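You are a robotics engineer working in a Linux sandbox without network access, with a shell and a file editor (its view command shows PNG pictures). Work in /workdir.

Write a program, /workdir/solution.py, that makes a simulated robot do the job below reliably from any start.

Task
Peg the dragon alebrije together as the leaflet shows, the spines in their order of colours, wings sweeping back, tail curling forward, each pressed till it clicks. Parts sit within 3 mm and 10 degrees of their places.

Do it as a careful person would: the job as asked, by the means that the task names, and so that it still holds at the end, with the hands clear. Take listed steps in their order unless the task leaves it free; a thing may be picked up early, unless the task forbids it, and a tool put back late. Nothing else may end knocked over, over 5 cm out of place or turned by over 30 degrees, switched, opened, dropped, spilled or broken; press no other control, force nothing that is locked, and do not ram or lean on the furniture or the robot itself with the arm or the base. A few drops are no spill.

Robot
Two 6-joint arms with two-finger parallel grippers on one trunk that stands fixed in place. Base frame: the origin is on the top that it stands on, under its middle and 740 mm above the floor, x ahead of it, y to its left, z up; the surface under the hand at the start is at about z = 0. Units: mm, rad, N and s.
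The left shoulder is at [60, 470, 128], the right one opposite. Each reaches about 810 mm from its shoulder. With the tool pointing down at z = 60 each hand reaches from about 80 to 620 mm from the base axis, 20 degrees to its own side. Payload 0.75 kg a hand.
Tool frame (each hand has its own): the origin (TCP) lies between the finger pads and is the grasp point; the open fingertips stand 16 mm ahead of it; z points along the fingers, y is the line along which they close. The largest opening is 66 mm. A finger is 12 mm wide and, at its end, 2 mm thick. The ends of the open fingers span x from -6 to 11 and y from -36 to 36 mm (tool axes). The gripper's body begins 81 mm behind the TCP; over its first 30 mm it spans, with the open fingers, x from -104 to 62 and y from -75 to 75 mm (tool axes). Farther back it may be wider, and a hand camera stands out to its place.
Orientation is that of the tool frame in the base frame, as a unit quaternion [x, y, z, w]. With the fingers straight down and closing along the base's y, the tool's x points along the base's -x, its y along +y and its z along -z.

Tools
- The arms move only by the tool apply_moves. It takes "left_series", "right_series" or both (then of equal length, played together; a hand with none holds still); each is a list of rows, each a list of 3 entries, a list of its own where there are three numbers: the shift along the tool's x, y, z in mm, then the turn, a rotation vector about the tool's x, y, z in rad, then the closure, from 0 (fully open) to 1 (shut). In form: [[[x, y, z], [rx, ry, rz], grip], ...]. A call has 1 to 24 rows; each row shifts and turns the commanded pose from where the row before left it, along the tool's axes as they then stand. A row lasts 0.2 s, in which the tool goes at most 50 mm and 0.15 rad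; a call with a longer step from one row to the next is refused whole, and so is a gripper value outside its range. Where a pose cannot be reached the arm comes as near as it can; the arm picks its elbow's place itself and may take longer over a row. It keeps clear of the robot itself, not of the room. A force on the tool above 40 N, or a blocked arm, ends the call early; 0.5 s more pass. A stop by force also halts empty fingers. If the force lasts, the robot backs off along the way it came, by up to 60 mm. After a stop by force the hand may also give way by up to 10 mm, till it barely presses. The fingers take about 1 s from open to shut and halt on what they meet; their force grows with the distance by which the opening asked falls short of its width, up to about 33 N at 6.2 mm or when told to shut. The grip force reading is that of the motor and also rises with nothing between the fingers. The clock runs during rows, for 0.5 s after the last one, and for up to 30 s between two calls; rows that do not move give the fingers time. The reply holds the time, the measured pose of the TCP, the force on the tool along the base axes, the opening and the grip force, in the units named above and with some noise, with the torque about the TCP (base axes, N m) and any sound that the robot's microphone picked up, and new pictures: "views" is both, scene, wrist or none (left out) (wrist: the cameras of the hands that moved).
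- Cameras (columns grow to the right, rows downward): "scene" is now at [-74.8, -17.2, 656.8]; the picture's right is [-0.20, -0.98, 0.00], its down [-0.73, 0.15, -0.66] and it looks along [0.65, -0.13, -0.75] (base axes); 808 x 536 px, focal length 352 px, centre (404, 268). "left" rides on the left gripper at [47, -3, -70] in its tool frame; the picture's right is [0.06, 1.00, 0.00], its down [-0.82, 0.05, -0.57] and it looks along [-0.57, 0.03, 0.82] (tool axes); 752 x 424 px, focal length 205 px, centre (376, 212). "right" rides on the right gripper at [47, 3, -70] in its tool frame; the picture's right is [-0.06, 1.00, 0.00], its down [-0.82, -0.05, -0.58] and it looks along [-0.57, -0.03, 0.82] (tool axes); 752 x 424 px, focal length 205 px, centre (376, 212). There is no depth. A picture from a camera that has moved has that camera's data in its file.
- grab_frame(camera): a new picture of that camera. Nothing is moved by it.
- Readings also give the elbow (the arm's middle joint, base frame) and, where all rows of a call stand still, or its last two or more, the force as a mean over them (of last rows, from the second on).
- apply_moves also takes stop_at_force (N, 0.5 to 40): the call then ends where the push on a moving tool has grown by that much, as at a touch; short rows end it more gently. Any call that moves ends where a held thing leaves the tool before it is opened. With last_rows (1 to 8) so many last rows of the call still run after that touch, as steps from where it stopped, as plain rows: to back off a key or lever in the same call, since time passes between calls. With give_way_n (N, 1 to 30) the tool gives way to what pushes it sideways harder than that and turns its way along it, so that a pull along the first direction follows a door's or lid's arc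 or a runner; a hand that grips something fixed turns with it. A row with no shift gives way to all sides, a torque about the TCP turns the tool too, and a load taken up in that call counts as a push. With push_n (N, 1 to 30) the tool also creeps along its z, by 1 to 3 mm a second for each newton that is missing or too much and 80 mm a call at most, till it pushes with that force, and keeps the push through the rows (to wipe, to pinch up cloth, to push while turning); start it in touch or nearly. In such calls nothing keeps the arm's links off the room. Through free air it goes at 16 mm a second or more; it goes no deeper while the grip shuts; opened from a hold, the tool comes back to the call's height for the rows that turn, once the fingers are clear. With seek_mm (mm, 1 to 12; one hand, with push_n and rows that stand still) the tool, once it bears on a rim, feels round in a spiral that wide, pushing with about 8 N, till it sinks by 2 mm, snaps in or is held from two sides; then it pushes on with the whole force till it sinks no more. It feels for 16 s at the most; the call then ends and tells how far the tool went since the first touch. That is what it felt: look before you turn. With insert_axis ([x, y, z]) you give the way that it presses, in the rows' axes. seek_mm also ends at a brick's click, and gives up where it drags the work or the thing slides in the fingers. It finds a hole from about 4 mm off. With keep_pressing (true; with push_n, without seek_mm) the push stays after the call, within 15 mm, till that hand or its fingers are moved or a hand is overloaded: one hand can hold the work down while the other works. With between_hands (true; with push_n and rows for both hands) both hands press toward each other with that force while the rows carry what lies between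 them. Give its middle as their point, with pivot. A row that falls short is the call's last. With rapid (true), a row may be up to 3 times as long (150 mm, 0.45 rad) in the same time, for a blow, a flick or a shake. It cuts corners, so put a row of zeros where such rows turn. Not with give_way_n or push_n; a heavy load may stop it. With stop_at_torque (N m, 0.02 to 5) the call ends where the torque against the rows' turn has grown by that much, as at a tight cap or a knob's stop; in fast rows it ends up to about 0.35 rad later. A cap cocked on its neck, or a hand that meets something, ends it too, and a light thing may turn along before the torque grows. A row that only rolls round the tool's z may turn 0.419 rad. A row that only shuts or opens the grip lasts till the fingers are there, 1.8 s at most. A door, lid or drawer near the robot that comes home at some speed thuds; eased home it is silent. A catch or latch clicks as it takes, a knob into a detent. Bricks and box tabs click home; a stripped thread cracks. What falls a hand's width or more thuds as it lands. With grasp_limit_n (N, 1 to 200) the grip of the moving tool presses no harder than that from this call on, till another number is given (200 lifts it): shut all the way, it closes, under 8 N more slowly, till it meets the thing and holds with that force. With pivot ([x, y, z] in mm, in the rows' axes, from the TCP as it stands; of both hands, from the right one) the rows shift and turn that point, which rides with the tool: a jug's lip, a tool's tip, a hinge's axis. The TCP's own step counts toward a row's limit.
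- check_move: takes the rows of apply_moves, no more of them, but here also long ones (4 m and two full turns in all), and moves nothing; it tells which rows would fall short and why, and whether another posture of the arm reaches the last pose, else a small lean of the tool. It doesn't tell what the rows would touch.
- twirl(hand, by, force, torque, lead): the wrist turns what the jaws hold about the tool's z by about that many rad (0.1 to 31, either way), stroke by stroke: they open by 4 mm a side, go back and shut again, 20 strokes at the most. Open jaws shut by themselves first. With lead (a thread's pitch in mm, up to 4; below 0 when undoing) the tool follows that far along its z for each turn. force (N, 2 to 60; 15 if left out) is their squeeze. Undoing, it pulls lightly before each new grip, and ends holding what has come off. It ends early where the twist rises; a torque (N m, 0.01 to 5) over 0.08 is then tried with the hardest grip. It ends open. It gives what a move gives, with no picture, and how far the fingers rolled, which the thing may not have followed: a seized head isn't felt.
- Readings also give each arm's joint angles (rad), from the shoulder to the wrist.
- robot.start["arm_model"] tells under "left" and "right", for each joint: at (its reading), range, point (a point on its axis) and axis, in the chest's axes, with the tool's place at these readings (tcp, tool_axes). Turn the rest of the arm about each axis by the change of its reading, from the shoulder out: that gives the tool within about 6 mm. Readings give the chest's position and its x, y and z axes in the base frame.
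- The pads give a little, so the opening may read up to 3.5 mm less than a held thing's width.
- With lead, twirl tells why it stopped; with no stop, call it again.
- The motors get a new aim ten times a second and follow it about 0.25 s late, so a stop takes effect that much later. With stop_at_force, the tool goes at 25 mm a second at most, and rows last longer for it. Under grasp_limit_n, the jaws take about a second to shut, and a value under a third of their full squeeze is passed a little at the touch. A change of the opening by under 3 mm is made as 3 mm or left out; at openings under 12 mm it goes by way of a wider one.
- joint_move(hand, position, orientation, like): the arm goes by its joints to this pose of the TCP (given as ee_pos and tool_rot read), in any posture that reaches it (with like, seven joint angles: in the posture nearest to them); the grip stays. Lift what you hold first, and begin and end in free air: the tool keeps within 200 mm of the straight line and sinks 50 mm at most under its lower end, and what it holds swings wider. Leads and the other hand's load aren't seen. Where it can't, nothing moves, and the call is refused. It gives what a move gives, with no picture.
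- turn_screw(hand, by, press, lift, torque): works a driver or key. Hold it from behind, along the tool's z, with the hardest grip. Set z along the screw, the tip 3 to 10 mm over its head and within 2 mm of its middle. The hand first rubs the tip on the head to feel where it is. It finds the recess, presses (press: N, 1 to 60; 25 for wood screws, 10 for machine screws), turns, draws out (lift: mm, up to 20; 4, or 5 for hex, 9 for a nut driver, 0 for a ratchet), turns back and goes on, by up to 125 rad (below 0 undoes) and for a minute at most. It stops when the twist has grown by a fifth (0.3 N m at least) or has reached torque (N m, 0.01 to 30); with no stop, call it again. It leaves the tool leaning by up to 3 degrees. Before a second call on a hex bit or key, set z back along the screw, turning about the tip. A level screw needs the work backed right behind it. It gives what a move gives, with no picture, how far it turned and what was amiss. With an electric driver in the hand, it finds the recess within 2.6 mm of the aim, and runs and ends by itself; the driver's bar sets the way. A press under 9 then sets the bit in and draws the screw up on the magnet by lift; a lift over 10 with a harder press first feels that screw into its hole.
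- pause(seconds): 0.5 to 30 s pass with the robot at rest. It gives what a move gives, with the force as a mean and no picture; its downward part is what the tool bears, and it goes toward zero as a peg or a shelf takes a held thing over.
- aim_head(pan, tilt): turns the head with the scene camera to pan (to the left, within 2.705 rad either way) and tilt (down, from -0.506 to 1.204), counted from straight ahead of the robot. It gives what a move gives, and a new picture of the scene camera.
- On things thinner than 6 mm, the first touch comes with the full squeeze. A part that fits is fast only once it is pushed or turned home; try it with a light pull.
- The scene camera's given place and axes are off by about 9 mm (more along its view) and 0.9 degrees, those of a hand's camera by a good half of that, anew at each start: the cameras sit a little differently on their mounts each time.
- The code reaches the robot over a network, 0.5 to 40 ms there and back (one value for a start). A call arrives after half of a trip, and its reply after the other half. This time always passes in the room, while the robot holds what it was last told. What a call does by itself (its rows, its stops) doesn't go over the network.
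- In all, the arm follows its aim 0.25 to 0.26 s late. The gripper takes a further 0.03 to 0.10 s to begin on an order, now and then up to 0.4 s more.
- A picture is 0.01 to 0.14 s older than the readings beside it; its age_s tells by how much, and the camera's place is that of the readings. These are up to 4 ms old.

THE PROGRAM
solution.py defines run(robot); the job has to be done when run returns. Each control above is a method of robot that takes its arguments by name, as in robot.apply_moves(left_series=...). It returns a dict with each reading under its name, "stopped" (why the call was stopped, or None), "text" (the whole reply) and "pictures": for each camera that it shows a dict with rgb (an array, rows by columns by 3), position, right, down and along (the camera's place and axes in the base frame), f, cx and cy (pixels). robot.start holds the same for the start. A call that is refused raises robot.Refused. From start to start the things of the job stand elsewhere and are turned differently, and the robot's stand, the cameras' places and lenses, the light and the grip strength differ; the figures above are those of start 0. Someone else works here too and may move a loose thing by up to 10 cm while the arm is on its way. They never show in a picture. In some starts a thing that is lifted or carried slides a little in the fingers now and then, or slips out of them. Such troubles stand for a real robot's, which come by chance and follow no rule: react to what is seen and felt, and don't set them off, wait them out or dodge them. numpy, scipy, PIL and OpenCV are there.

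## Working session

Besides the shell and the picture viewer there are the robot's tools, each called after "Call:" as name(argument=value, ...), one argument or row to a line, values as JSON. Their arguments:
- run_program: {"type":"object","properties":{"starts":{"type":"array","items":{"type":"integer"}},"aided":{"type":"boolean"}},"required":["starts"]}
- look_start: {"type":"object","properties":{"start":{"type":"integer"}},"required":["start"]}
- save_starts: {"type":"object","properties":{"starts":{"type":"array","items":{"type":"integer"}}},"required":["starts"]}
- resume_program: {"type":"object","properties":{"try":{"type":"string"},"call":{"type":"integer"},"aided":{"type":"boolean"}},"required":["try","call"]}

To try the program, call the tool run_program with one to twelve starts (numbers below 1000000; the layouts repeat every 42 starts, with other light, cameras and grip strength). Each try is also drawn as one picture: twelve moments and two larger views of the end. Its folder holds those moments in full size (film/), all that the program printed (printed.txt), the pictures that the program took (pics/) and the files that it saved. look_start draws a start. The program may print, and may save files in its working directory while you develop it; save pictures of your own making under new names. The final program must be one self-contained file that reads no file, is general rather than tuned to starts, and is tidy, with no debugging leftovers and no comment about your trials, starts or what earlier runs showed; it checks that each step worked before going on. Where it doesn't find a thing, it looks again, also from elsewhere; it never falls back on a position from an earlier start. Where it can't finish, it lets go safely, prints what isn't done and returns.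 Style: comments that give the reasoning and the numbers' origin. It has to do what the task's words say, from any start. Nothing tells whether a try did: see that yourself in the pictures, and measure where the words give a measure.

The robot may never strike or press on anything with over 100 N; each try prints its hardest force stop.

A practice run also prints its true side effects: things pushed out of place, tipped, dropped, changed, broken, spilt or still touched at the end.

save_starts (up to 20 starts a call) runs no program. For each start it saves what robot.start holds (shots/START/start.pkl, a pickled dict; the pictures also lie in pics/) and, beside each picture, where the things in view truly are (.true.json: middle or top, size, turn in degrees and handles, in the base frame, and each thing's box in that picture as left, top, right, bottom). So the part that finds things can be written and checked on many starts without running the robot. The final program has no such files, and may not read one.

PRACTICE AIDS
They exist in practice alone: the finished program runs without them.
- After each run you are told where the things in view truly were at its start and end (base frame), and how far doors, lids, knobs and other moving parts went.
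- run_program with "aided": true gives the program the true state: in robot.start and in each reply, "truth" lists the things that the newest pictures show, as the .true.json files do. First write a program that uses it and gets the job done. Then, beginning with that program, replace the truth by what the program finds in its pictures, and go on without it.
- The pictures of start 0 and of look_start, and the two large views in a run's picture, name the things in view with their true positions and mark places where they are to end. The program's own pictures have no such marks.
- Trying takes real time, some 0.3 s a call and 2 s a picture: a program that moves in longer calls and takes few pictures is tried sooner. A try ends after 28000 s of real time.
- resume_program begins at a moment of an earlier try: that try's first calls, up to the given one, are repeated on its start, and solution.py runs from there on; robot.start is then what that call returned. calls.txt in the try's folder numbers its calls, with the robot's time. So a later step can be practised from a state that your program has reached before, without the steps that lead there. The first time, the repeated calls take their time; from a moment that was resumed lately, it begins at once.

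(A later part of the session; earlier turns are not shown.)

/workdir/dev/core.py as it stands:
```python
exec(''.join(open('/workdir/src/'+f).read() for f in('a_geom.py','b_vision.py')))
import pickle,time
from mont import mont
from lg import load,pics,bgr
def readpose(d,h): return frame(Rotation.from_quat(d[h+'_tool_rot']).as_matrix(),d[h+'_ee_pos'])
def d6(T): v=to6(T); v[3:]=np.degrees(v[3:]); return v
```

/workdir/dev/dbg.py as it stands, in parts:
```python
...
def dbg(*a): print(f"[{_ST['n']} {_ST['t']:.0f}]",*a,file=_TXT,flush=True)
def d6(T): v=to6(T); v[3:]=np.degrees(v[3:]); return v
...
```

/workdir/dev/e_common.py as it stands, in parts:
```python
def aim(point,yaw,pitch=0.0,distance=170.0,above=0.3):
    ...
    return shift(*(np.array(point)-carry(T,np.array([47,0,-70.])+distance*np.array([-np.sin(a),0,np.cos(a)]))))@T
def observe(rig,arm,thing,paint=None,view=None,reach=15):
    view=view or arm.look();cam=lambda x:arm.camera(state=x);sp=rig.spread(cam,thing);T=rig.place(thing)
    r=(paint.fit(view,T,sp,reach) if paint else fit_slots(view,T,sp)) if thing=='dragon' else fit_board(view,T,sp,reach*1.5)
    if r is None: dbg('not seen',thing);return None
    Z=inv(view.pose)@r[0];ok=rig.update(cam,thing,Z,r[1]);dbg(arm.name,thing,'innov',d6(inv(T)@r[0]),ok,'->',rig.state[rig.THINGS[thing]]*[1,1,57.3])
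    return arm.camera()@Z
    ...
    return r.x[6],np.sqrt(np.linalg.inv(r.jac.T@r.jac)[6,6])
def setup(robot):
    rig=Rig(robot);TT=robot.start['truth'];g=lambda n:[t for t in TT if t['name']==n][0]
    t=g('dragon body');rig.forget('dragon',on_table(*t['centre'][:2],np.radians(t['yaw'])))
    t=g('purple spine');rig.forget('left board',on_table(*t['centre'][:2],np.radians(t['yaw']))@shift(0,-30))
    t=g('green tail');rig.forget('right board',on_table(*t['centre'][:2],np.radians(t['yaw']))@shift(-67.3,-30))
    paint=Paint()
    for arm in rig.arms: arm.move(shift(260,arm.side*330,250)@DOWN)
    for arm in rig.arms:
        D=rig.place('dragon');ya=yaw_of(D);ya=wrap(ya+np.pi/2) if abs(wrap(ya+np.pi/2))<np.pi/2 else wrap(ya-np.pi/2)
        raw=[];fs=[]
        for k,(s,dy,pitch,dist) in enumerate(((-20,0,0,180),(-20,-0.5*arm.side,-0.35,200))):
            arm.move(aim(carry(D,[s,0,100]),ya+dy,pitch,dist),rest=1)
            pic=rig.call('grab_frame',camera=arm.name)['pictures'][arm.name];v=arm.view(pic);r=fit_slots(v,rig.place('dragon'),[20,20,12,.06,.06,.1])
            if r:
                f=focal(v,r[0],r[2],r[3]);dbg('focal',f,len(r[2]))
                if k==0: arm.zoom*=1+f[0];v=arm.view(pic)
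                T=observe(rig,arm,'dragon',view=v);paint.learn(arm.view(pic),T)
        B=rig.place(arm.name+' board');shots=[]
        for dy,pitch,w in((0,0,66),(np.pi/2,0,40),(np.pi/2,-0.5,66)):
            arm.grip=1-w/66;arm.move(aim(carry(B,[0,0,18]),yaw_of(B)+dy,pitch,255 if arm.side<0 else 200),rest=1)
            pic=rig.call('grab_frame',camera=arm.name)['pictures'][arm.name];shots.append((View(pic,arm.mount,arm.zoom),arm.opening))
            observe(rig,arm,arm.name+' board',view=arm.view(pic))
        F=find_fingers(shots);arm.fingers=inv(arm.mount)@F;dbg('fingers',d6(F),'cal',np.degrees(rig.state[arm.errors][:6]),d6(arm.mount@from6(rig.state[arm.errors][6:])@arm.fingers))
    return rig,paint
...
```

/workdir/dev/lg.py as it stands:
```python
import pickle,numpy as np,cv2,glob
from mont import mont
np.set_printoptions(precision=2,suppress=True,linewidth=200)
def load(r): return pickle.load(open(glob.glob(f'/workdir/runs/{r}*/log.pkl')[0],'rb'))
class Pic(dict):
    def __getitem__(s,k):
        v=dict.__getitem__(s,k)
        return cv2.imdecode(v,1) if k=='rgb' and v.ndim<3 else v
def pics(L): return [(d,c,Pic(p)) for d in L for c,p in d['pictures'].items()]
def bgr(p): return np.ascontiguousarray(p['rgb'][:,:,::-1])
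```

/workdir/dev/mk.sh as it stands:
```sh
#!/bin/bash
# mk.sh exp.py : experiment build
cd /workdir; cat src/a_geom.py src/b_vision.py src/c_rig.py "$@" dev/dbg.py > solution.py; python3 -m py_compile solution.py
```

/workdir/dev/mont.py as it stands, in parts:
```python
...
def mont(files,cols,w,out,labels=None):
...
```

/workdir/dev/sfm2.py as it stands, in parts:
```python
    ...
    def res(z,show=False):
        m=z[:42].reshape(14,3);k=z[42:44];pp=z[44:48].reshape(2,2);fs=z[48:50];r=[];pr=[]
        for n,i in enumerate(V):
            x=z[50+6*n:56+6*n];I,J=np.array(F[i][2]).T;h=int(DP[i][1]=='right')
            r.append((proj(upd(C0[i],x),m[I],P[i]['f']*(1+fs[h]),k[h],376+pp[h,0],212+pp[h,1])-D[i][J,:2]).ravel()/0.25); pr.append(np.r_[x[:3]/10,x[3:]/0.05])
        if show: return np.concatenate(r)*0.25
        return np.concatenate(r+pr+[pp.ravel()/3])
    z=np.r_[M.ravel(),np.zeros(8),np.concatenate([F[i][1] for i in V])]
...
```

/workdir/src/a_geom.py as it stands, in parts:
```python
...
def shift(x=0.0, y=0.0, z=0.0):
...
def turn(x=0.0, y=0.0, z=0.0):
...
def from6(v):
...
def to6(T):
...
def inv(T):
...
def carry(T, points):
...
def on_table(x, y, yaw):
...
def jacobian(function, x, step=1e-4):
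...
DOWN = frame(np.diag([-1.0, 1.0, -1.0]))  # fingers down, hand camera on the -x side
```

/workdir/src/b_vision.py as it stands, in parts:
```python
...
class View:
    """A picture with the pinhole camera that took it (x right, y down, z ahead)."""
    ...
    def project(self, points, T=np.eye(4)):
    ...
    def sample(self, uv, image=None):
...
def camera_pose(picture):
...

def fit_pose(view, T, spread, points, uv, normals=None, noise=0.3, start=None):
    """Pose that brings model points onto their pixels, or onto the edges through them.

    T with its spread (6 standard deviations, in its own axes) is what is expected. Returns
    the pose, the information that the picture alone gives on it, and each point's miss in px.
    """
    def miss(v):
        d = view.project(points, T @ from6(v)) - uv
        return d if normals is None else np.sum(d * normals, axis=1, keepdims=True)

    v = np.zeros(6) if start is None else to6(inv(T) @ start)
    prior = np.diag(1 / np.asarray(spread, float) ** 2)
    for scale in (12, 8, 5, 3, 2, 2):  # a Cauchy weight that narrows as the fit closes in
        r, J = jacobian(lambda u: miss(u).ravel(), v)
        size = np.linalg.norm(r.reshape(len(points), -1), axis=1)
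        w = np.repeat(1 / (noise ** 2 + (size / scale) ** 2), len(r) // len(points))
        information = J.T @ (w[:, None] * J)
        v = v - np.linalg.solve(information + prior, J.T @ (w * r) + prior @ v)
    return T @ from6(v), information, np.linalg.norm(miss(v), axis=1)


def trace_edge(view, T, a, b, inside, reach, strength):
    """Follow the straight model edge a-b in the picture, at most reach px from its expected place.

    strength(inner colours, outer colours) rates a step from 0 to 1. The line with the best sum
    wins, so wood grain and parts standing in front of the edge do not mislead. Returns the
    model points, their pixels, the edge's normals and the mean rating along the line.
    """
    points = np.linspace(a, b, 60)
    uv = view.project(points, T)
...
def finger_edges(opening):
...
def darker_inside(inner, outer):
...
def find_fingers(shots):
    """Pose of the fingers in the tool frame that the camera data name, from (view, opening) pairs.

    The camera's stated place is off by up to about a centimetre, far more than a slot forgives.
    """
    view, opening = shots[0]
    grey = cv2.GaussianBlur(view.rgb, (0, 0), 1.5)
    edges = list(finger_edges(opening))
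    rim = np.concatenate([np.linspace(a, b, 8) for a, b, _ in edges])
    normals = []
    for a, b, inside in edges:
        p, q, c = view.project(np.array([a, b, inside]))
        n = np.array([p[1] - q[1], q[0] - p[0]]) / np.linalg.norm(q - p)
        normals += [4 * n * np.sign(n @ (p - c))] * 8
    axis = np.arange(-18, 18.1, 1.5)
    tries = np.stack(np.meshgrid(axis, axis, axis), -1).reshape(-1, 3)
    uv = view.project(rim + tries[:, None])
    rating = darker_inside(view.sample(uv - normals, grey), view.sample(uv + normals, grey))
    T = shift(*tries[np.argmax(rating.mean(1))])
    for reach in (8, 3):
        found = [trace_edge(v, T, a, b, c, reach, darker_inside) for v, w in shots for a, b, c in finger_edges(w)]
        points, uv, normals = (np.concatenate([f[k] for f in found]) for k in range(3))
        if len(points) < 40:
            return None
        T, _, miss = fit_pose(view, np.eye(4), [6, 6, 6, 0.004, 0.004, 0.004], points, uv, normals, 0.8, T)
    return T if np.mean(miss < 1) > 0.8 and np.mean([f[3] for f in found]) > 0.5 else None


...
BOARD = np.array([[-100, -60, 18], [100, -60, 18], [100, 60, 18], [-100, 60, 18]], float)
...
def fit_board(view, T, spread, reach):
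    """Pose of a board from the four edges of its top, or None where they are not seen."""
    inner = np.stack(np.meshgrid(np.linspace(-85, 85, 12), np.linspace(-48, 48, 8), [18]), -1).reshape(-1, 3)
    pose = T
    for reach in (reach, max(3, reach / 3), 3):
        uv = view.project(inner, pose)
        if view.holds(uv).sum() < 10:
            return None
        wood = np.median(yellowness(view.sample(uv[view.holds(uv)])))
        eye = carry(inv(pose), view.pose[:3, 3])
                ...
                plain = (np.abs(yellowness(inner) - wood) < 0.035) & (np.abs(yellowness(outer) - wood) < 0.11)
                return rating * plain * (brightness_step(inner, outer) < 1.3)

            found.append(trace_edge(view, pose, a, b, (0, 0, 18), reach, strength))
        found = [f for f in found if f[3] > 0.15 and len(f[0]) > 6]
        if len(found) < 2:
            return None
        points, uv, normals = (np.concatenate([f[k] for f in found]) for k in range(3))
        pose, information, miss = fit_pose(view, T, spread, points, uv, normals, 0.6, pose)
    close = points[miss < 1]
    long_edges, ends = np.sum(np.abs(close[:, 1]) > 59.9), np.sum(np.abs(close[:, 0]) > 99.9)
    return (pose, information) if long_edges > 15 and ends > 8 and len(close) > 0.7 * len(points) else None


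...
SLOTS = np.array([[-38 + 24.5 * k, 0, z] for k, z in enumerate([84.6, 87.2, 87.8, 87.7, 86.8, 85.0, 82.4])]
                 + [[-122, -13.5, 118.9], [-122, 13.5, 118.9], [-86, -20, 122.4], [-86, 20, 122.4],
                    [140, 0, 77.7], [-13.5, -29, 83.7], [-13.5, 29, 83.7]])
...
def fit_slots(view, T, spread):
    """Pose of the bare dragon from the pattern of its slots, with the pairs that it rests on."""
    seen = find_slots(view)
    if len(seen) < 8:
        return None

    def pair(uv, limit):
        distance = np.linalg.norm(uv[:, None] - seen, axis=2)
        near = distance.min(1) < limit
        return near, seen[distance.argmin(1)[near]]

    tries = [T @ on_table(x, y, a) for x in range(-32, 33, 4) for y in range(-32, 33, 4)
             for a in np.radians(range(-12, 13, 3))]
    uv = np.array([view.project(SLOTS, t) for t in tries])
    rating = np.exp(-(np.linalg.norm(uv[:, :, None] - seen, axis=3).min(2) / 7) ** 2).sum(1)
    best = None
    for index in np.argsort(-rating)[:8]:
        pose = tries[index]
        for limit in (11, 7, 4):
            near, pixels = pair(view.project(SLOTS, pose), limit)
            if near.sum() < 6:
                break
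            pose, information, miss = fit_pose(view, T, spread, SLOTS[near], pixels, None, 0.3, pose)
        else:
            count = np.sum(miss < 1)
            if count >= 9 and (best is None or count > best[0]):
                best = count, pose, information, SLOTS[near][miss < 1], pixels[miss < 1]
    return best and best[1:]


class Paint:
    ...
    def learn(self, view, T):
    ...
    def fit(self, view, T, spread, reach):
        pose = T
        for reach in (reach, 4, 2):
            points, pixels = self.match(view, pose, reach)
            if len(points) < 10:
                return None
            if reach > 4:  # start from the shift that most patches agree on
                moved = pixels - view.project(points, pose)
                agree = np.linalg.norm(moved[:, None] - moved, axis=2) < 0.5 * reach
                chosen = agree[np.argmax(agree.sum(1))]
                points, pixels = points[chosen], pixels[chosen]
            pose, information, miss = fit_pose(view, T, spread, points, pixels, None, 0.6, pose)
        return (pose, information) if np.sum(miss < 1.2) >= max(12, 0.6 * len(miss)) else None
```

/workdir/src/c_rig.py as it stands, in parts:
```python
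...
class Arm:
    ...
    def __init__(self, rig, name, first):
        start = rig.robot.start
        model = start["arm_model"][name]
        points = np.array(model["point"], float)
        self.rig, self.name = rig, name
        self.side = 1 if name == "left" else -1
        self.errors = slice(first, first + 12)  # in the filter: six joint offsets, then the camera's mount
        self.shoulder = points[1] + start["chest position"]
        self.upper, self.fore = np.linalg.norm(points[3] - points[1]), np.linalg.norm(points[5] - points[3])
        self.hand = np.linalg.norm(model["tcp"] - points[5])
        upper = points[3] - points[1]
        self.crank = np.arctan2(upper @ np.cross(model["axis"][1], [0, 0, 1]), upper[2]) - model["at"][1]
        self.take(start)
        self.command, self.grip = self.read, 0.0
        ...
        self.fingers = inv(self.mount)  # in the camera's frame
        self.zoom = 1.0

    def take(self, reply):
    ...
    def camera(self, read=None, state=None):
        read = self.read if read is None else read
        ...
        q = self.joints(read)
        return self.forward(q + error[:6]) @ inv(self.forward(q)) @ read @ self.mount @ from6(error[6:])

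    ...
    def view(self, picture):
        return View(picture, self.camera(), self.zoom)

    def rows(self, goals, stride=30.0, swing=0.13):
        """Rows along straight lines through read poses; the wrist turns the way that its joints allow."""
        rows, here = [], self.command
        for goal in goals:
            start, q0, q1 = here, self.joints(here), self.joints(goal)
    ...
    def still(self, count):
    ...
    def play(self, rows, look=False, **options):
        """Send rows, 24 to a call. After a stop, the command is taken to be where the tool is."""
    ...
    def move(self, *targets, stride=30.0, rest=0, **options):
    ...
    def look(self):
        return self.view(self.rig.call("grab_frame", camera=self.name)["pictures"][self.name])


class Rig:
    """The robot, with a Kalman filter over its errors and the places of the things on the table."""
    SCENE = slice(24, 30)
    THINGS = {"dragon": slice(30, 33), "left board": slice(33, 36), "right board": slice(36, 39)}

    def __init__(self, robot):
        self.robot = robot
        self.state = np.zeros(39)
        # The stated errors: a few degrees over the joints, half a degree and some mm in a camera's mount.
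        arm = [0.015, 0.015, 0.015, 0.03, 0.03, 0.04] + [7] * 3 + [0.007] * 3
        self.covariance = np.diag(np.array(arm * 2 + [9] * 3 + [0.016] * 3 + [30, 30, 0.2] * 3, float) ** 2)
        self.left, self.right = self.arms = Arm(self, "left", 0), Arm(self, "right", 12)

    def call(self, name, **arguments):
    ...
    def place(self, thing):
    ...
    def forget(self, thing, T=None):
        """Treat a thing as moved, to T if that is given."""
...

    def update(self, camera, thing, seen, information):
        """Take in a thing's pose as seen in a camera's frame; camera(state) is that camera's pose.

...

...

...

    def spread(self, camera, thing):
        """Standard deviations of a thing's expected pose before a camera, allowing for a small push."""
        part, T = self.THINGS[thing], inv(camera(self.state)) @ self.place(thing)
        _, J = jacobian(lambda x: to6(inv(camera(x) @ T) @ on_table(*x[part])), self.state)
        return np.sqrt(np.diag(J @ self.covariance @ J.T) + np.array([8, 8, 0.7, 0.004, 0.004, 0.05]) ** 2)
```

```bash
cd /workdir/dev; sed -i "s/^exec(''.join(open('\/workdir\/src\/'+f).read() for f in('a_geom.py','b_vision.py')))/import glob\nfor _f in sorted(glob.glob('\/workdir\/src\/[a-z]_*.py')): exec(compile(open(_f).read(),_f,'exec'))/" core.py; cat >> core.py <<'E'
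def vw(e):
    d,c,p=e; return View(p,d['cam'][c],d['zoom'][c]) if c!='scene' else View(p,camera_pose(p))
class Canvas:
    def __init__(s,v,k=2): s.k=k;s.v=v;s.im=cv2.resize(np.ascontiguousarray(v.rgb[...,::-1]).astype(np.uint8),None,fx=k,fy=k,interpolation=cv2.INTER_CUBIC)
    def px(s,uv): return np.rint(((np.array(uv)+.5)*s.k-.5)*16).astype(np.int32)
    def poly(s,X,T=np.eye(4),col=(0,0,255),closed=True): cv2.polylines(s.im,[s.px(s.v.project(np.array(X,float),T))],closed,col,1,cv2.LINE_AA,4);return s
    def dots(s,uv,col=(0,255,0),r=1):
        for p in s.px(uv): cv2.circle(s.im,(int(p[0]),int(p[1])),r*16,col,-1,cv2.LINE_AA,4)
        return s
    def crop(s,x0,y0,x1,y1): return s.im[y0*s.k:y1*s.k,x0*s.k:x1*s.k]
E
cat > t2.py <<'E'
from core import *
P=pics(load('008'));ims=[]
for i in(7,8,9):
    v=vw(P[i]);B=on_table(160.08,-283.31,np.radians(-55.55));c=Canvas(v).poly(BOARD,B)
    r=fit_board(v,B,[8,8,1,.005,.005,.05],22);c.poly(BOARD,r[0],(255,0,0))
    d,h,p=P[i];u=View(p,inv(readpose(d,h))@camera_pose(p));F=shift(-2.39,-1.19,-1.86)@turn(*np.radians([.32,-.29,.03]))
    for a,b,ins in finger_edges(d['right_grip_width']):
        f=trace_edge(u,F,a,b,ins,8,darker_inside);c.dots(f[1]);print(i,round(f[3],2),end=' ')
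    ims.append(c.crop(150,0,620,330))
mont(ims,2,940,'../tmp/m.png')
E
python3 t2.py; sed -e 's/pp.ravel()\/3/pp.ravel()\/0.001/; s/376+pp/375.5+pp/; s/212+pp/211.5+pp/; /pickle.dump/d; s/^M=np.array(M);print.*/M=np.array(M)/' sfm2.py > sfm3.py; python3 sfm3.py | grep rms
```

```text
36 rms 0.07543109675384123 0.02695559328986974 k,pp,f [-0.0016, -0.0004, 0.0, -0.0, -0.0, 0.0, -0.0063, -0.0014]
39 rms 0.06541068409226665 0.02617067532624162 k,pp,f [-0.0017, -0.0003, 0.0, -0.0, -0.0, 0.0, -0.0064, -0.0013]Traceback (most recent call last):
  File "/workdir/dev/t2.py", line 6, in <module>
    d,h,p=P[i];u=View(p,inv(readpose(d,h))@camera_pose(p));F=shift(-2.39,-1.19,-1.86)@turn(*np.radians([.32,-.29,.03]))
                            ~~~~~~~~^^^^^
  File "/workdir/dev/core.py", line 6, in readpose
    def readpose(d,h): return frame(Rotation.from_quat(d[h+'_tool_rot']).as_matrix(),d[h+'_ee_pos'])
                                                       ~^^^^^^^^^^^^^^^
KeyError: 'right_tool_rot'
```

View /workdir/tmp/m.png

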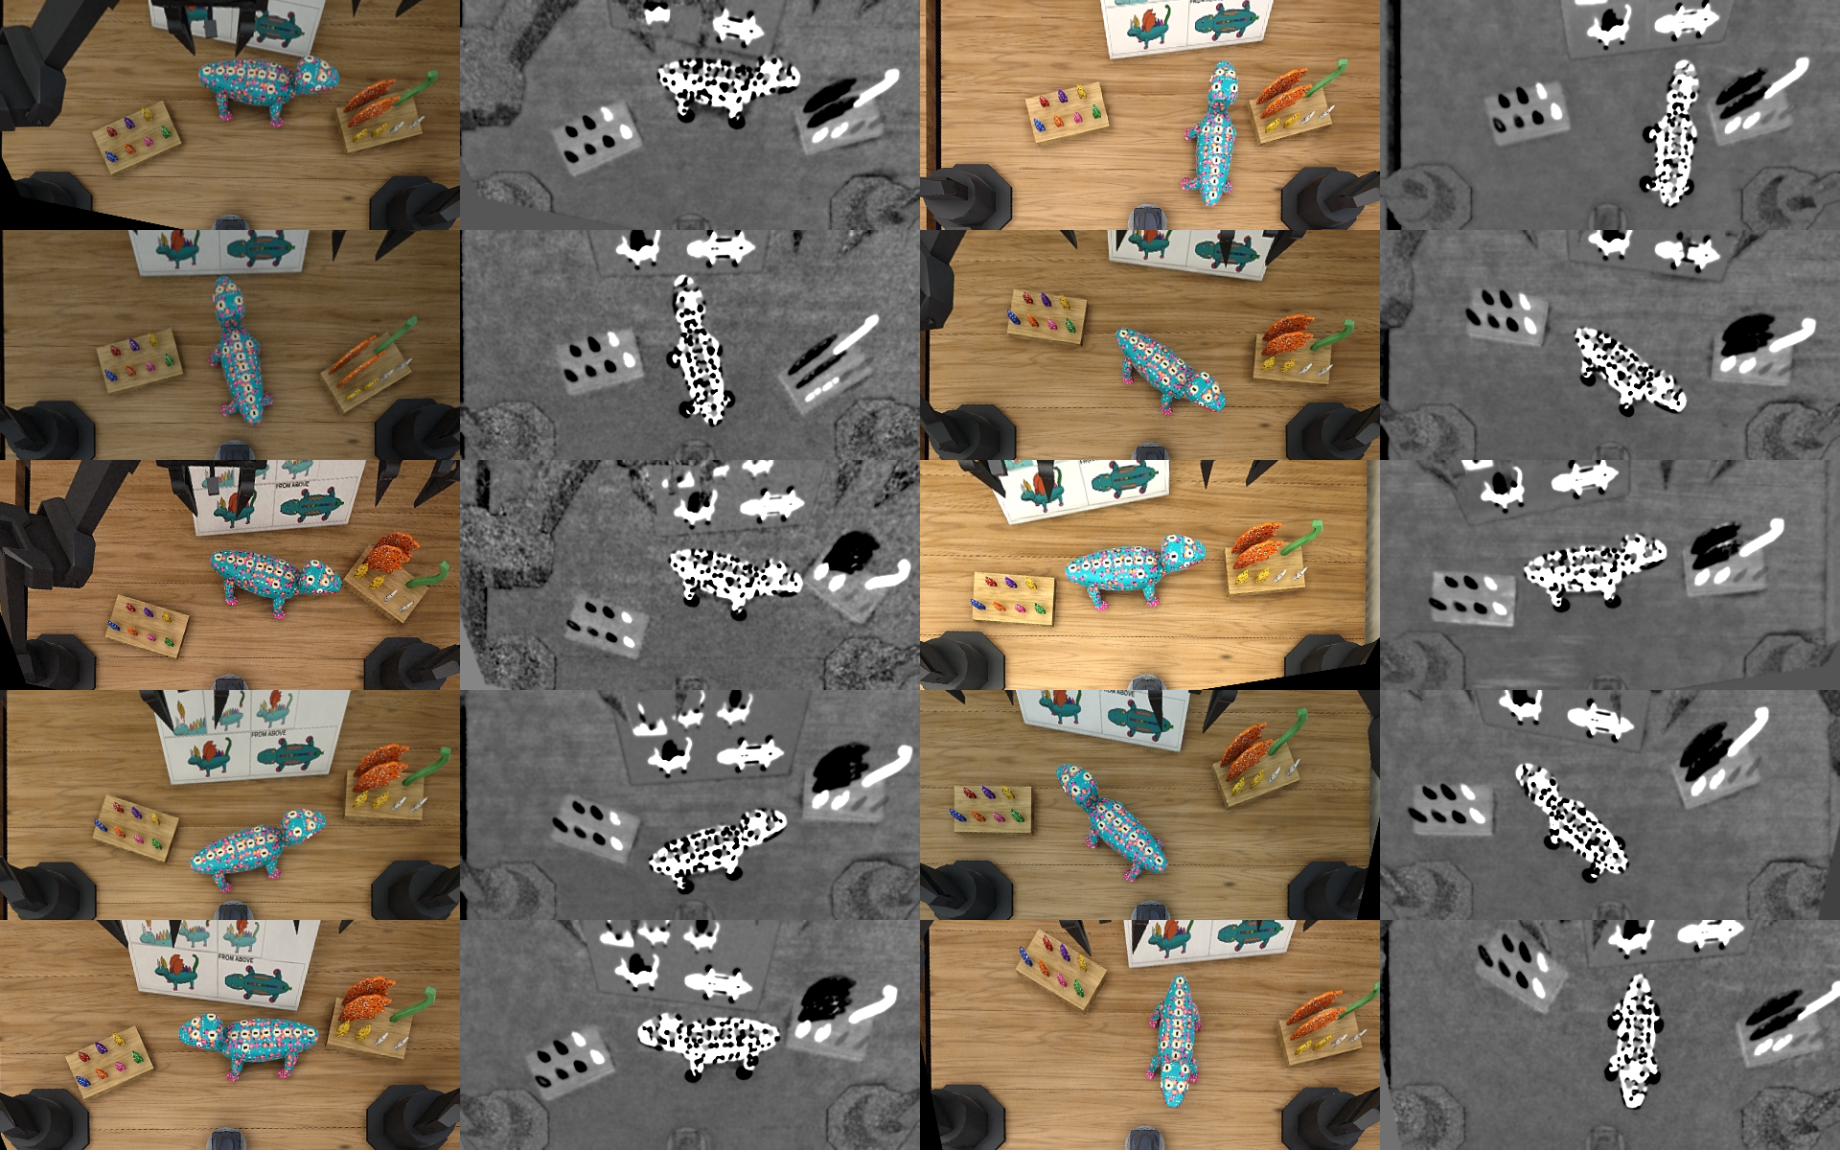

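```bash
cd /workdir; python3 - <<'E'
import re
s=open('src/b_vision.py').read()
a=s.index('def fit_pose');b=s.index('def trace_edge')
s=s[:a]+'''def fit_pose(view, T, spread, points, uv, normals=None, noise=0.3, start=None):
    """Pose that brings model points onto their pixels, or onto the edges through them.

    T with its spread (6 standard deviations, in its own axes) is what is expected. Returns the
    pose, each point's miss in px, and the picture's evidence: a 7 x 8 matrix E such that
    |E @ (change of pose, relative change of focal length, 1)| is the misfit in standard deviations.
    """
    def miss(pose, zoom=0.0):
        d = (view.project(points, pose) - view.centre) * (1 + zoom) + view.centre - uv
        return d if normals is None else np.sum(d * normals, axis=1, keepdims=True)

    pose = T if start is None else start
    prior = np.diag(1 / np.asarray(spread, float) ** 2)
    noise *= max(1.0, len(points) / 40) ** 0.5  # close neighbours share their errors
    for scale in (4, 2.5, 1.5, 1, 0.7, 0.7, None):  # a Cauchy weight (px) that narrows as the fit closes in
        r, J = jacobian(lambda v: miss(pose @ from6(v), v[6]).ravel(), np.zeros(7))
        size = np.linalg.norm(r.reshape(len(points), -1), axis=1)
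        weight = np.repeat(1 / (noise * np.hypot(1, size / (scale or 0.7))), len(r) // len(points))
        r, J = weight * r, weight[:, None] * J
        if scale is None:
            return pose, size, np.linalg.qr(np.vstack([np.c_[J, r], np.zeros((8, 8))]), mode="r")[:7]
        J = J[:, :6]
        pose = pose @ from6(-np.linalg.solve(J.T @ J + prior, J.T @ r + prior @ to6(inv(T) @ pose)))


'''+s[b:]
s=s.replace("T, _, miss = fit_pose(view, np.eye(4), [6, 6, 6, 0.004, 0.004, 0.004], points, uv, normals, 0.8, T)","T, miss, _ = fit_pose(view, np.eye(4), [6, 6, 6, 0.004, 0.004, 0.004], points, uv, normals, 0.4, T)")
s=s.replace("pose, information, miss = fit_pose","pose, miss, evidence = fit_pose").replace("information","evidence")
s=s.replace("points, uv, normals, 0.6, pose)","points, uv, normals, 0.4, pose)").replace("points, pixels, None, 0.6, pose)","points, pixels, None, 0.4, pose)").replace("pixels, None, 0.3, pose)","pixels, None, 0.15, pose)")
s=s.replace("best = count, pose, evidence, SLOTS[near][miss < 1], pixels[miss < 1]","best = count, pose, evidence").replace(", with the pairs that it rests on",", or None")
open('src/b_vision.py','w').write(s)

s=open('src/c_rig.py').read()
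s=s.replace("slice(first, first + 12)  # in the filter: six joint offsets, then the camera's mount","slice(first, first + 13)  # in the filter: 6 joint offsets, the camera's mount and lens")
s=s.replace("        self.zoom = 1.0\n","").replace("from6(error[6:])","from6(error[6:12])")
s=s.replace("""        return View(picture, self.camera(), self.zoom)
""","""        return View(picture, self.camera(), self.zoom)

    @property
    def zoom(self):
        return 1 + self.rig.state[self.errors][-1]
""")
s=s.replace("""self.view(self.rig.call("grab_frame", camera=self.name)["pictures"][self.name])""","""self.play(self.still(1), look=True)["pictures"][self.name]""")
s=s.replace("slice(24, 30)","slice(26, 33)").replace('slice(30, 33), "left board": slice(33, 36), "right board": slice(36, 39)','slice(33, 36), "left board": slice(36, 39), "right board": slice(39, 42)').replace("np.zeros(39)","np.zeros(42)")
s=s.replace("[7] * 3 + [0.007] * 3","[7] * 3 + [0.006] * 3 + [0.008]").replace("[9] * 3 + [0.016] * 3 +","[9] * 3 + [0.016] * 3 + [0.008] +").replace('"right", 12','"right", 13')
a=s.index("    def update(");b=s.index("    def spread(")
s=s[:a]+'''    def update(self, eye, thing, seen, evidence):
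        """Take in a thing's pose as seen in the frame of a camera (an arm's, or the head's).

        Returns False where it fits no flat place on the table, as when the thing is tilted.
        """
        part, zoom, size = self.THINGS[thing], eye.zoom, len(self.state)

        def misfit(x):
            change = to6(inv(eye.camera(state=x) @ from6(x[size:]) @ seen) @ on_table(*x[part]))
            return evidence @ np.r_[change, (1 + x[eye.errors][-1]) / zoom - 1, 1]

        # A single camera pose scatters by about 0.3 mm and 0.1 degrees round the model.
        scatter = np.diag([0.35] * 3 + [0.002] * 3) ** 2
        for moved in (False, True):
            if moved:
                self.forget(thing, eye.camera() @ seen)
            x = self.state
            for _ in range(2):
                r, J = jacobian(misfit, np.r_[x, np.zeros(6)])
                H = J[:, :size]
                r = r + H @ (self.state - x)
                S = H @ self.covariance @ H.T + J[:, size:] @ scatter @ J[:, size:].T + np.eye(7)
                gain = self.covariance @ H.T @ np.linalg.inv(S)
                x = self.state - gain @ r
            if r @ np.linalg.solve(S, r) < 27:  # chi-square of 7 values, passed once in 3000
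                self.state, self.covariance = x, self.covariance - gain @ S @ gain.T
                return True
        return False

'''+s[b:]
s=s.replace("def spread(self, camera, thing)","def spread(self, eye, thing)").replace("inv(camera(self.state)) @","inv(eye.camera()) @").replace("inv(camera(x) @ T)","inv(eye.camera(state=x) @ T)")
open('src/c_rig.py','w').write(s)

s=open('dev/e_common.py').read()
a=s.index("def observe");b=s.index("def setup")
s=s[:a]+'''def observe(rig,arm,thing,paint=None,pic=None,reach=15):
    view=arm.view(pic or arm.look());sp=rig.spread(arm,thing);T=rig.place(thing)
    r=(paint.fit(view,T,sp,reach) if paint else fit_slots(view,T,sp)) if thing=='dragon' else fit_board(view,T,sp,reach*1.5)
    if r is None: dbg('not seen',thing);return None
    Z=inv(view.pose)@r[0];ok=rig.update(arm,thing,Z,r[1]);dbg(arm.name,thing,'innov',d6(inv(T)@r[0]),ok,'->',rig.state[rig.THINGS[thing]]*[1,1,57.3],round(arm.zoom,4))
    return arm.camera()@Z
'''+s[b:]
a=s.index("            arm.move(aim(carry(D");b=s.index("        B=rig.place(arm.name")
s=s[:a]+'''            arm.move(aim(carry(D,[s,0,100]),ya+dy,pitch,dist));pic=arm.look()
            T=observe(rig,arm,'dragon',pic=pic)
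            if T is not None: paint.learn(arm.view(pic),T)
'''+s[b:]
s=s.replace("""255 if arm.side<0 else 200),rest=1)
            pic=rig.call('grab_frame',camera=arm.name)['pictures'][arm.name];shots.append((View(pic,arm.mount,arm.zoom),arm.opening))
            observe(rig,arm,arm.name+' board',view=arm.view(pic))
        F=find_fingers(shots)""","""255 if arm.side<0 else 200))
            pic=arm.look();shots.append((pic,arm.opening))
            observe(rig,arm,arm.name+' board',pic=pic)
        F=find_fingers([(View(p,arm.mount,arm.zoom),w) for p,w in shots])""").replace("[arm.errors][6:])","[arm.errors][6:12])").replace("        B=rig.place(arm.name+' board');shots=[]","        B=rig.place(arm.name+' board');shots=[];arm.move(shift(260,arm.side*330,250)@DOWN)")
open('dev/e_common.py','w').write(s)
E
cd dev; sed -i "s/d,h,p=P\[i\];u=/d,h,p=P[i];d=[e for e in load('008') if e['n']==d['n'] and 'time' in e][-1];u=/" t2.py; rm ../tmp/m.png; python3 t2.py
```

```text
7 0.33 7 0.53 7 0.5 7 1.0 7 0.99 7 1.0 8 0.96 8 0.99 8 1.0 8 0.98 8 0.95 8 0.92 9 1.0 9 1.0 9 1.0 9 0.95 9 0.99 9 0.88 
```

View /workdir/tmp/m.png

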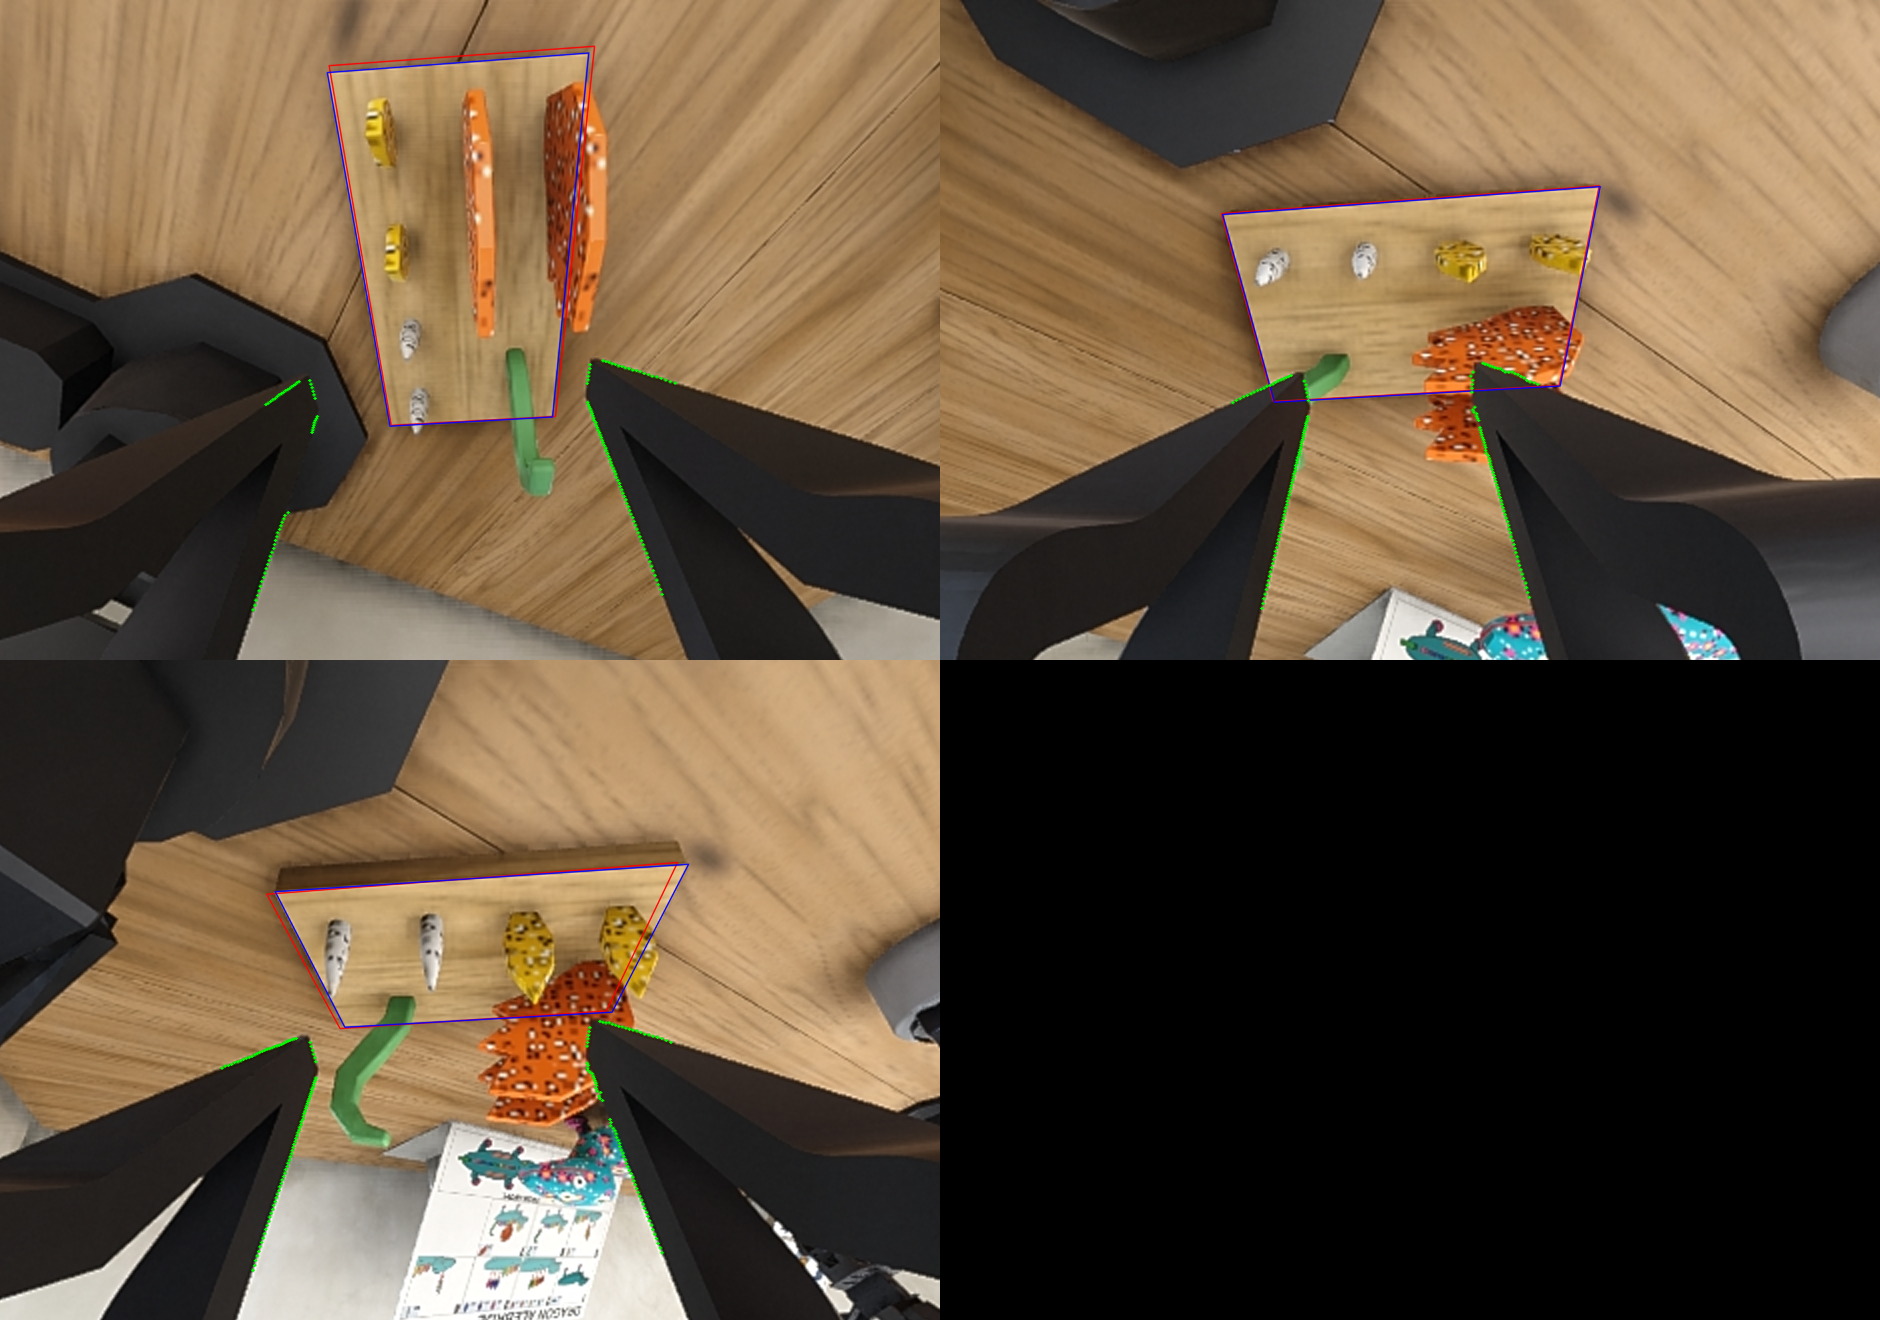

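```bash
cd /workdir; python3 - <<'E'
s=open('src/b_vision.py').read()
a=s.index("    view, opening = shots[0]");b=s.index("    for reach in (8, 3):")
s=s[:a]+'''    axis = np.arange(-21, 21.1, 1.5)
    tries = np.stack(np.meshgrid(axis, axis, axis), -1).reshape(-1, 3)
    rating = 0
    for view, opening in shots:  # several backgrounds, since a dark one hides the fingers
        soft = cv2.GaussianBlur(view.rgb, (0, 0), 1.5)
        for a, b, inside in finger_edges(opening):
            p, q, c = view.project(np.array([a, b, inside]))
            normal = np.array([p[1] - q[1], q[0] - p[0]]) / np.linalg.norm(q - p)
            normal *= 4 * np.sign(normal @ (p - c))
            uv = view.project(np.linspace(a, b, 5) + tries[:, None])
            rating += darker_inside(view.sample(uv - normal, soft), view.sample(uv + normal, soft)).mean(1)
    T = shift(*tries[np.argmax(rating)])
'''+s[b:]
s=s.replace("np.mean(miss < 1) > 0.8 and","np.mean(miss < 1) > 0.7 and")
open('src/b_vision.py','w').write(s)
E
dev/mk.sh dev/e_common.py dev/e1.py
```

```text
(no output)
```

Call:
run_program(
  starts=[6],
  aided=true,
)

```text
start 6: the program ran to its end; ended at 57 s after 34 calls; force stops 0; side effects: dragon spine6 is still touched; picture: runs/009_start6/film.png
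truly, at the start (base frame, mm): dragon body middle [296.0, 48.0, 62.0], turned 103.0 degrees; red spine middle [341.0, 402.0, 28.0], turned -87.0 degrees; orange spine middle [283.0, 374.0, 31.0], turned -87.0 degrees; yellow spine middle [347.0, 302.0, 34.0], turned -87.0 degrees; green spine middle [288.0, 274.0, 35.0], turned -87.0 degrees; blue spine middle [280.0, 424.0, 34.0], turned -87.0 degrees; purple spine middle [344.0, 352.0, 31.0], turned -87.0 degrees; pink spine middle [285.0, 324.0, 28.0], turned -87.0 degrees; white horn middle [147.0, -324.0, 34.0], turned -55.0 degrees; yellow ear middle [91.0, -242.0, 39.0], turned -55.0 degrees; orange wing middle [142.0, -246.0, 56.0], turned -55.0 degrees; white horn middle [176.0, -365.0, 34.0], turned -55.0 degrees; yellow ear middle [119.0, -283.0, 39.0], turned -55.0 degrees; orange wing middle [175.0, -223.0, 56.0], turned -55.0 degrees; green tail middle [225.0, -322.0, 63.0], turned -55.0 degrees; spine drying board middle [314.0, 351.0, 9.0], turned -87.0 degrees
truly, at the end (base frame, mm): dragon body middle [296.0, 48.0, 62.0], turned 103.0 degrees; red spine middle [341.0, 402.0, 28.0], turned -87.0 degrees; orange spine middle [283.0, 374.0, 31.0], turned -87.0 degrees; yellow spine middle [347.0, 302.0, 34.0], turned -87.0 degrees; green spine middle [288.0, 274.0, 35.0], turned -87.0 degrees; blue spine middle [280.0, 424.0, 34.0], turned -87.0 degrees; purple spine middle [344.0, 352.0, 31.0], turned -87.0 degrees; pink spine middle [286.0, 324.0, 28.0], turned -87.0 degrees; white horn middle [147.0, -324.0, 34.0], turned -55.0 degrees; yellow ear middle [91.0, -242.0, 39.0], turned -55.0 degrees; orange wing middle [142.0, -246.0, 56.0], turned -55.0 degrees; white horn middle [176.0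, -365.0, 34.0], turned -55.0 degrees; yellow ear middle [119.0, -283.0, 39.0], turned -55.0 degrees; orange wing middle [175.0, -223.0, 56.0], turned -55.0 degrees; green tail middle [225.0, -322.0, 63.0], turned -55.0 degrees; spine drying board middle [314.0, 351.0, 9.0], turned -87.0 degrees
Traceback (most recent call last):
  File "solution.py", line 681, in run
    try: _run(robot)
         ~~~~^^^^^^^
  File "solution.py", line 640, in run
    L.open_to(0);dbg('closed',L.opening,L.force);B=observe(rig,L,'left board');held=inv(L.tool())@B@shift(25,-30,18);dbg('held',d6(held@G))
                                                                                    ~~~~~~~~~~~~~^~
ValueError: matmul: Input operand 1 does not have enough dimensions (has 0, gufunc core with signature (n?,k),(k,m?)->(n?,m?) requires 1)
```

```bash
cd /workdir/runs; cat 009*/dbg.txt | cut -c1-200
```

```text
[4 7] PIC 0 left
[4 7] left dragon innov [ 4.45 -7.17 -6.39  1.91  0.32 -1.7 ] True -> [312.04  59.21 101.56] 1.001
[6 10] PIC 1 left
[6 10] left dragon innov [-7.97 -1.87  5.01 -0.34 -0.39  0.13] True -> [297.89  50.55 103.17] 1.0005
[9 16] PIC 2 left
[9 16] left left board innov [-4.86 -0.69 -1.07  0.09  0.1  -0.19] True -> [315.07 354.75 -87.17] 1.0004
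[11 20] PIC 3 left
[11 20] left left board innov [ 1.08 -1.12 -0.07 -0.02  0.06 -0.06] True -> [314.46 353.49 -87.04] 1.0009
[13 23] PIC 4 left
[13 23] left left board innov [-0.29 -1.02 -0.11 -0.07  0.07  0.03] True -> [314.11 353.37 -86.99] 1.0002
[13 23] fingers [-11.56   3.92   5.14  -0.38  -0.27  -0.04] cal [-0.23  0.09  0.09  1.61 -0.07 -1.96] [ 3.03 -0.53 -2.26 -0.28 -0.53 -0.11]
[14 27] REPLY None ['right hand out of reach, approached as far as the arm can: row 13 (row 13: the arm is stretched; short by 13.0 mm and 0.0 rad)']
[15 27] PIC 5 right
[15 27] right dragon innov [ 6.23 -4.28  5.36 -0.49 -1.61 -0.57] True -> [296.95  50.34 103.28] 1.0007
[17 30] PIC 6 right
[17 30] right dragon innov [ 1.39  1.78  1.14  0.02 -0.2   0.22] True -> [295.03  49.05 103.2 ] 1.0008
[20 36] PIC 7 right
[20 36] right right board innov [ 0.1  -0.46 -1.82 -0.06 -0.13 -0.21] True -> [ 161.57 -281.84  -55.22] 1.0008
[22 40] PIC 8 right
[22 40] right right board innov [-0.82 -2.31  0.15  0.   -0.   -0.06] True -> [ 160.08 -283.07  -55.22] 1.001
[24 43] PIC 9 right
[24 43] right right board innov [-3.67 -0.64  0.87 -0.1   0.41 -0.27] True -> [ 157.95 -283.39  -55.  ] 1.0006
[24 43] fingers [-2.36 -1.22 -1.82  0.27 -0.18 -0.01] cal [-0.14  0.41 -0.16 -0.28  1.28 -1.15] [ 2.73  0.58 -0.86  0.57 -0.31 -0.04]
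[28 52] PIC 10 left
[28 52] left left board innov [-0.33 -0.38 -0.16  0.02  0.04 -0.1 ] True -> [313.43 350.81 -86.81] 1.0013
[29 53]   settle  [-0.92  0.6  -2.83] [ 0.33  0.25 -0.07] [ 1.4 -0.9  3.5]
[30 54]   settle  [-0.2   0.22 -0.13] [ 0.34  0.24 -0.06] [ 0.7 -0.7  3.7]
[31 54] PIC 11 left
[31 54] left left board innov [ 0.01 -0.17 -0.01 -0.02 -0.04 -0.04] True -> [313.41 350.84 -86.83] 1.0015
[32 55] at [-0.11 -0.05 -0.44 -0.22 -0.33  0.03]
[33 56] closed 6.8 [0.37 0.4  4.04]
[34 57] PIC 12 left
[34 57] not seen left board
[34 57] Traceback (most recent call last):
  File "solution.py", line 681, in run
    try: _run(robot)
         ~~~~^^^^^^^
  File "solution.py", line 640, in run
    L.open_to(0);dbg('closed',L.opening,L.force);B=observe(rig,L,'left board');held=inv(L.tool())@B@shift(25,-30,18);dbg('held',d6(held@G))
                                                                                    ~~~~~~~~~~~~~^~
ValueError: matmul: Input operand 1 does not have enough dimensions (has 0, gufunc core with signature (n?,k),(k,m?)->(n?,m?) requires 1)
```

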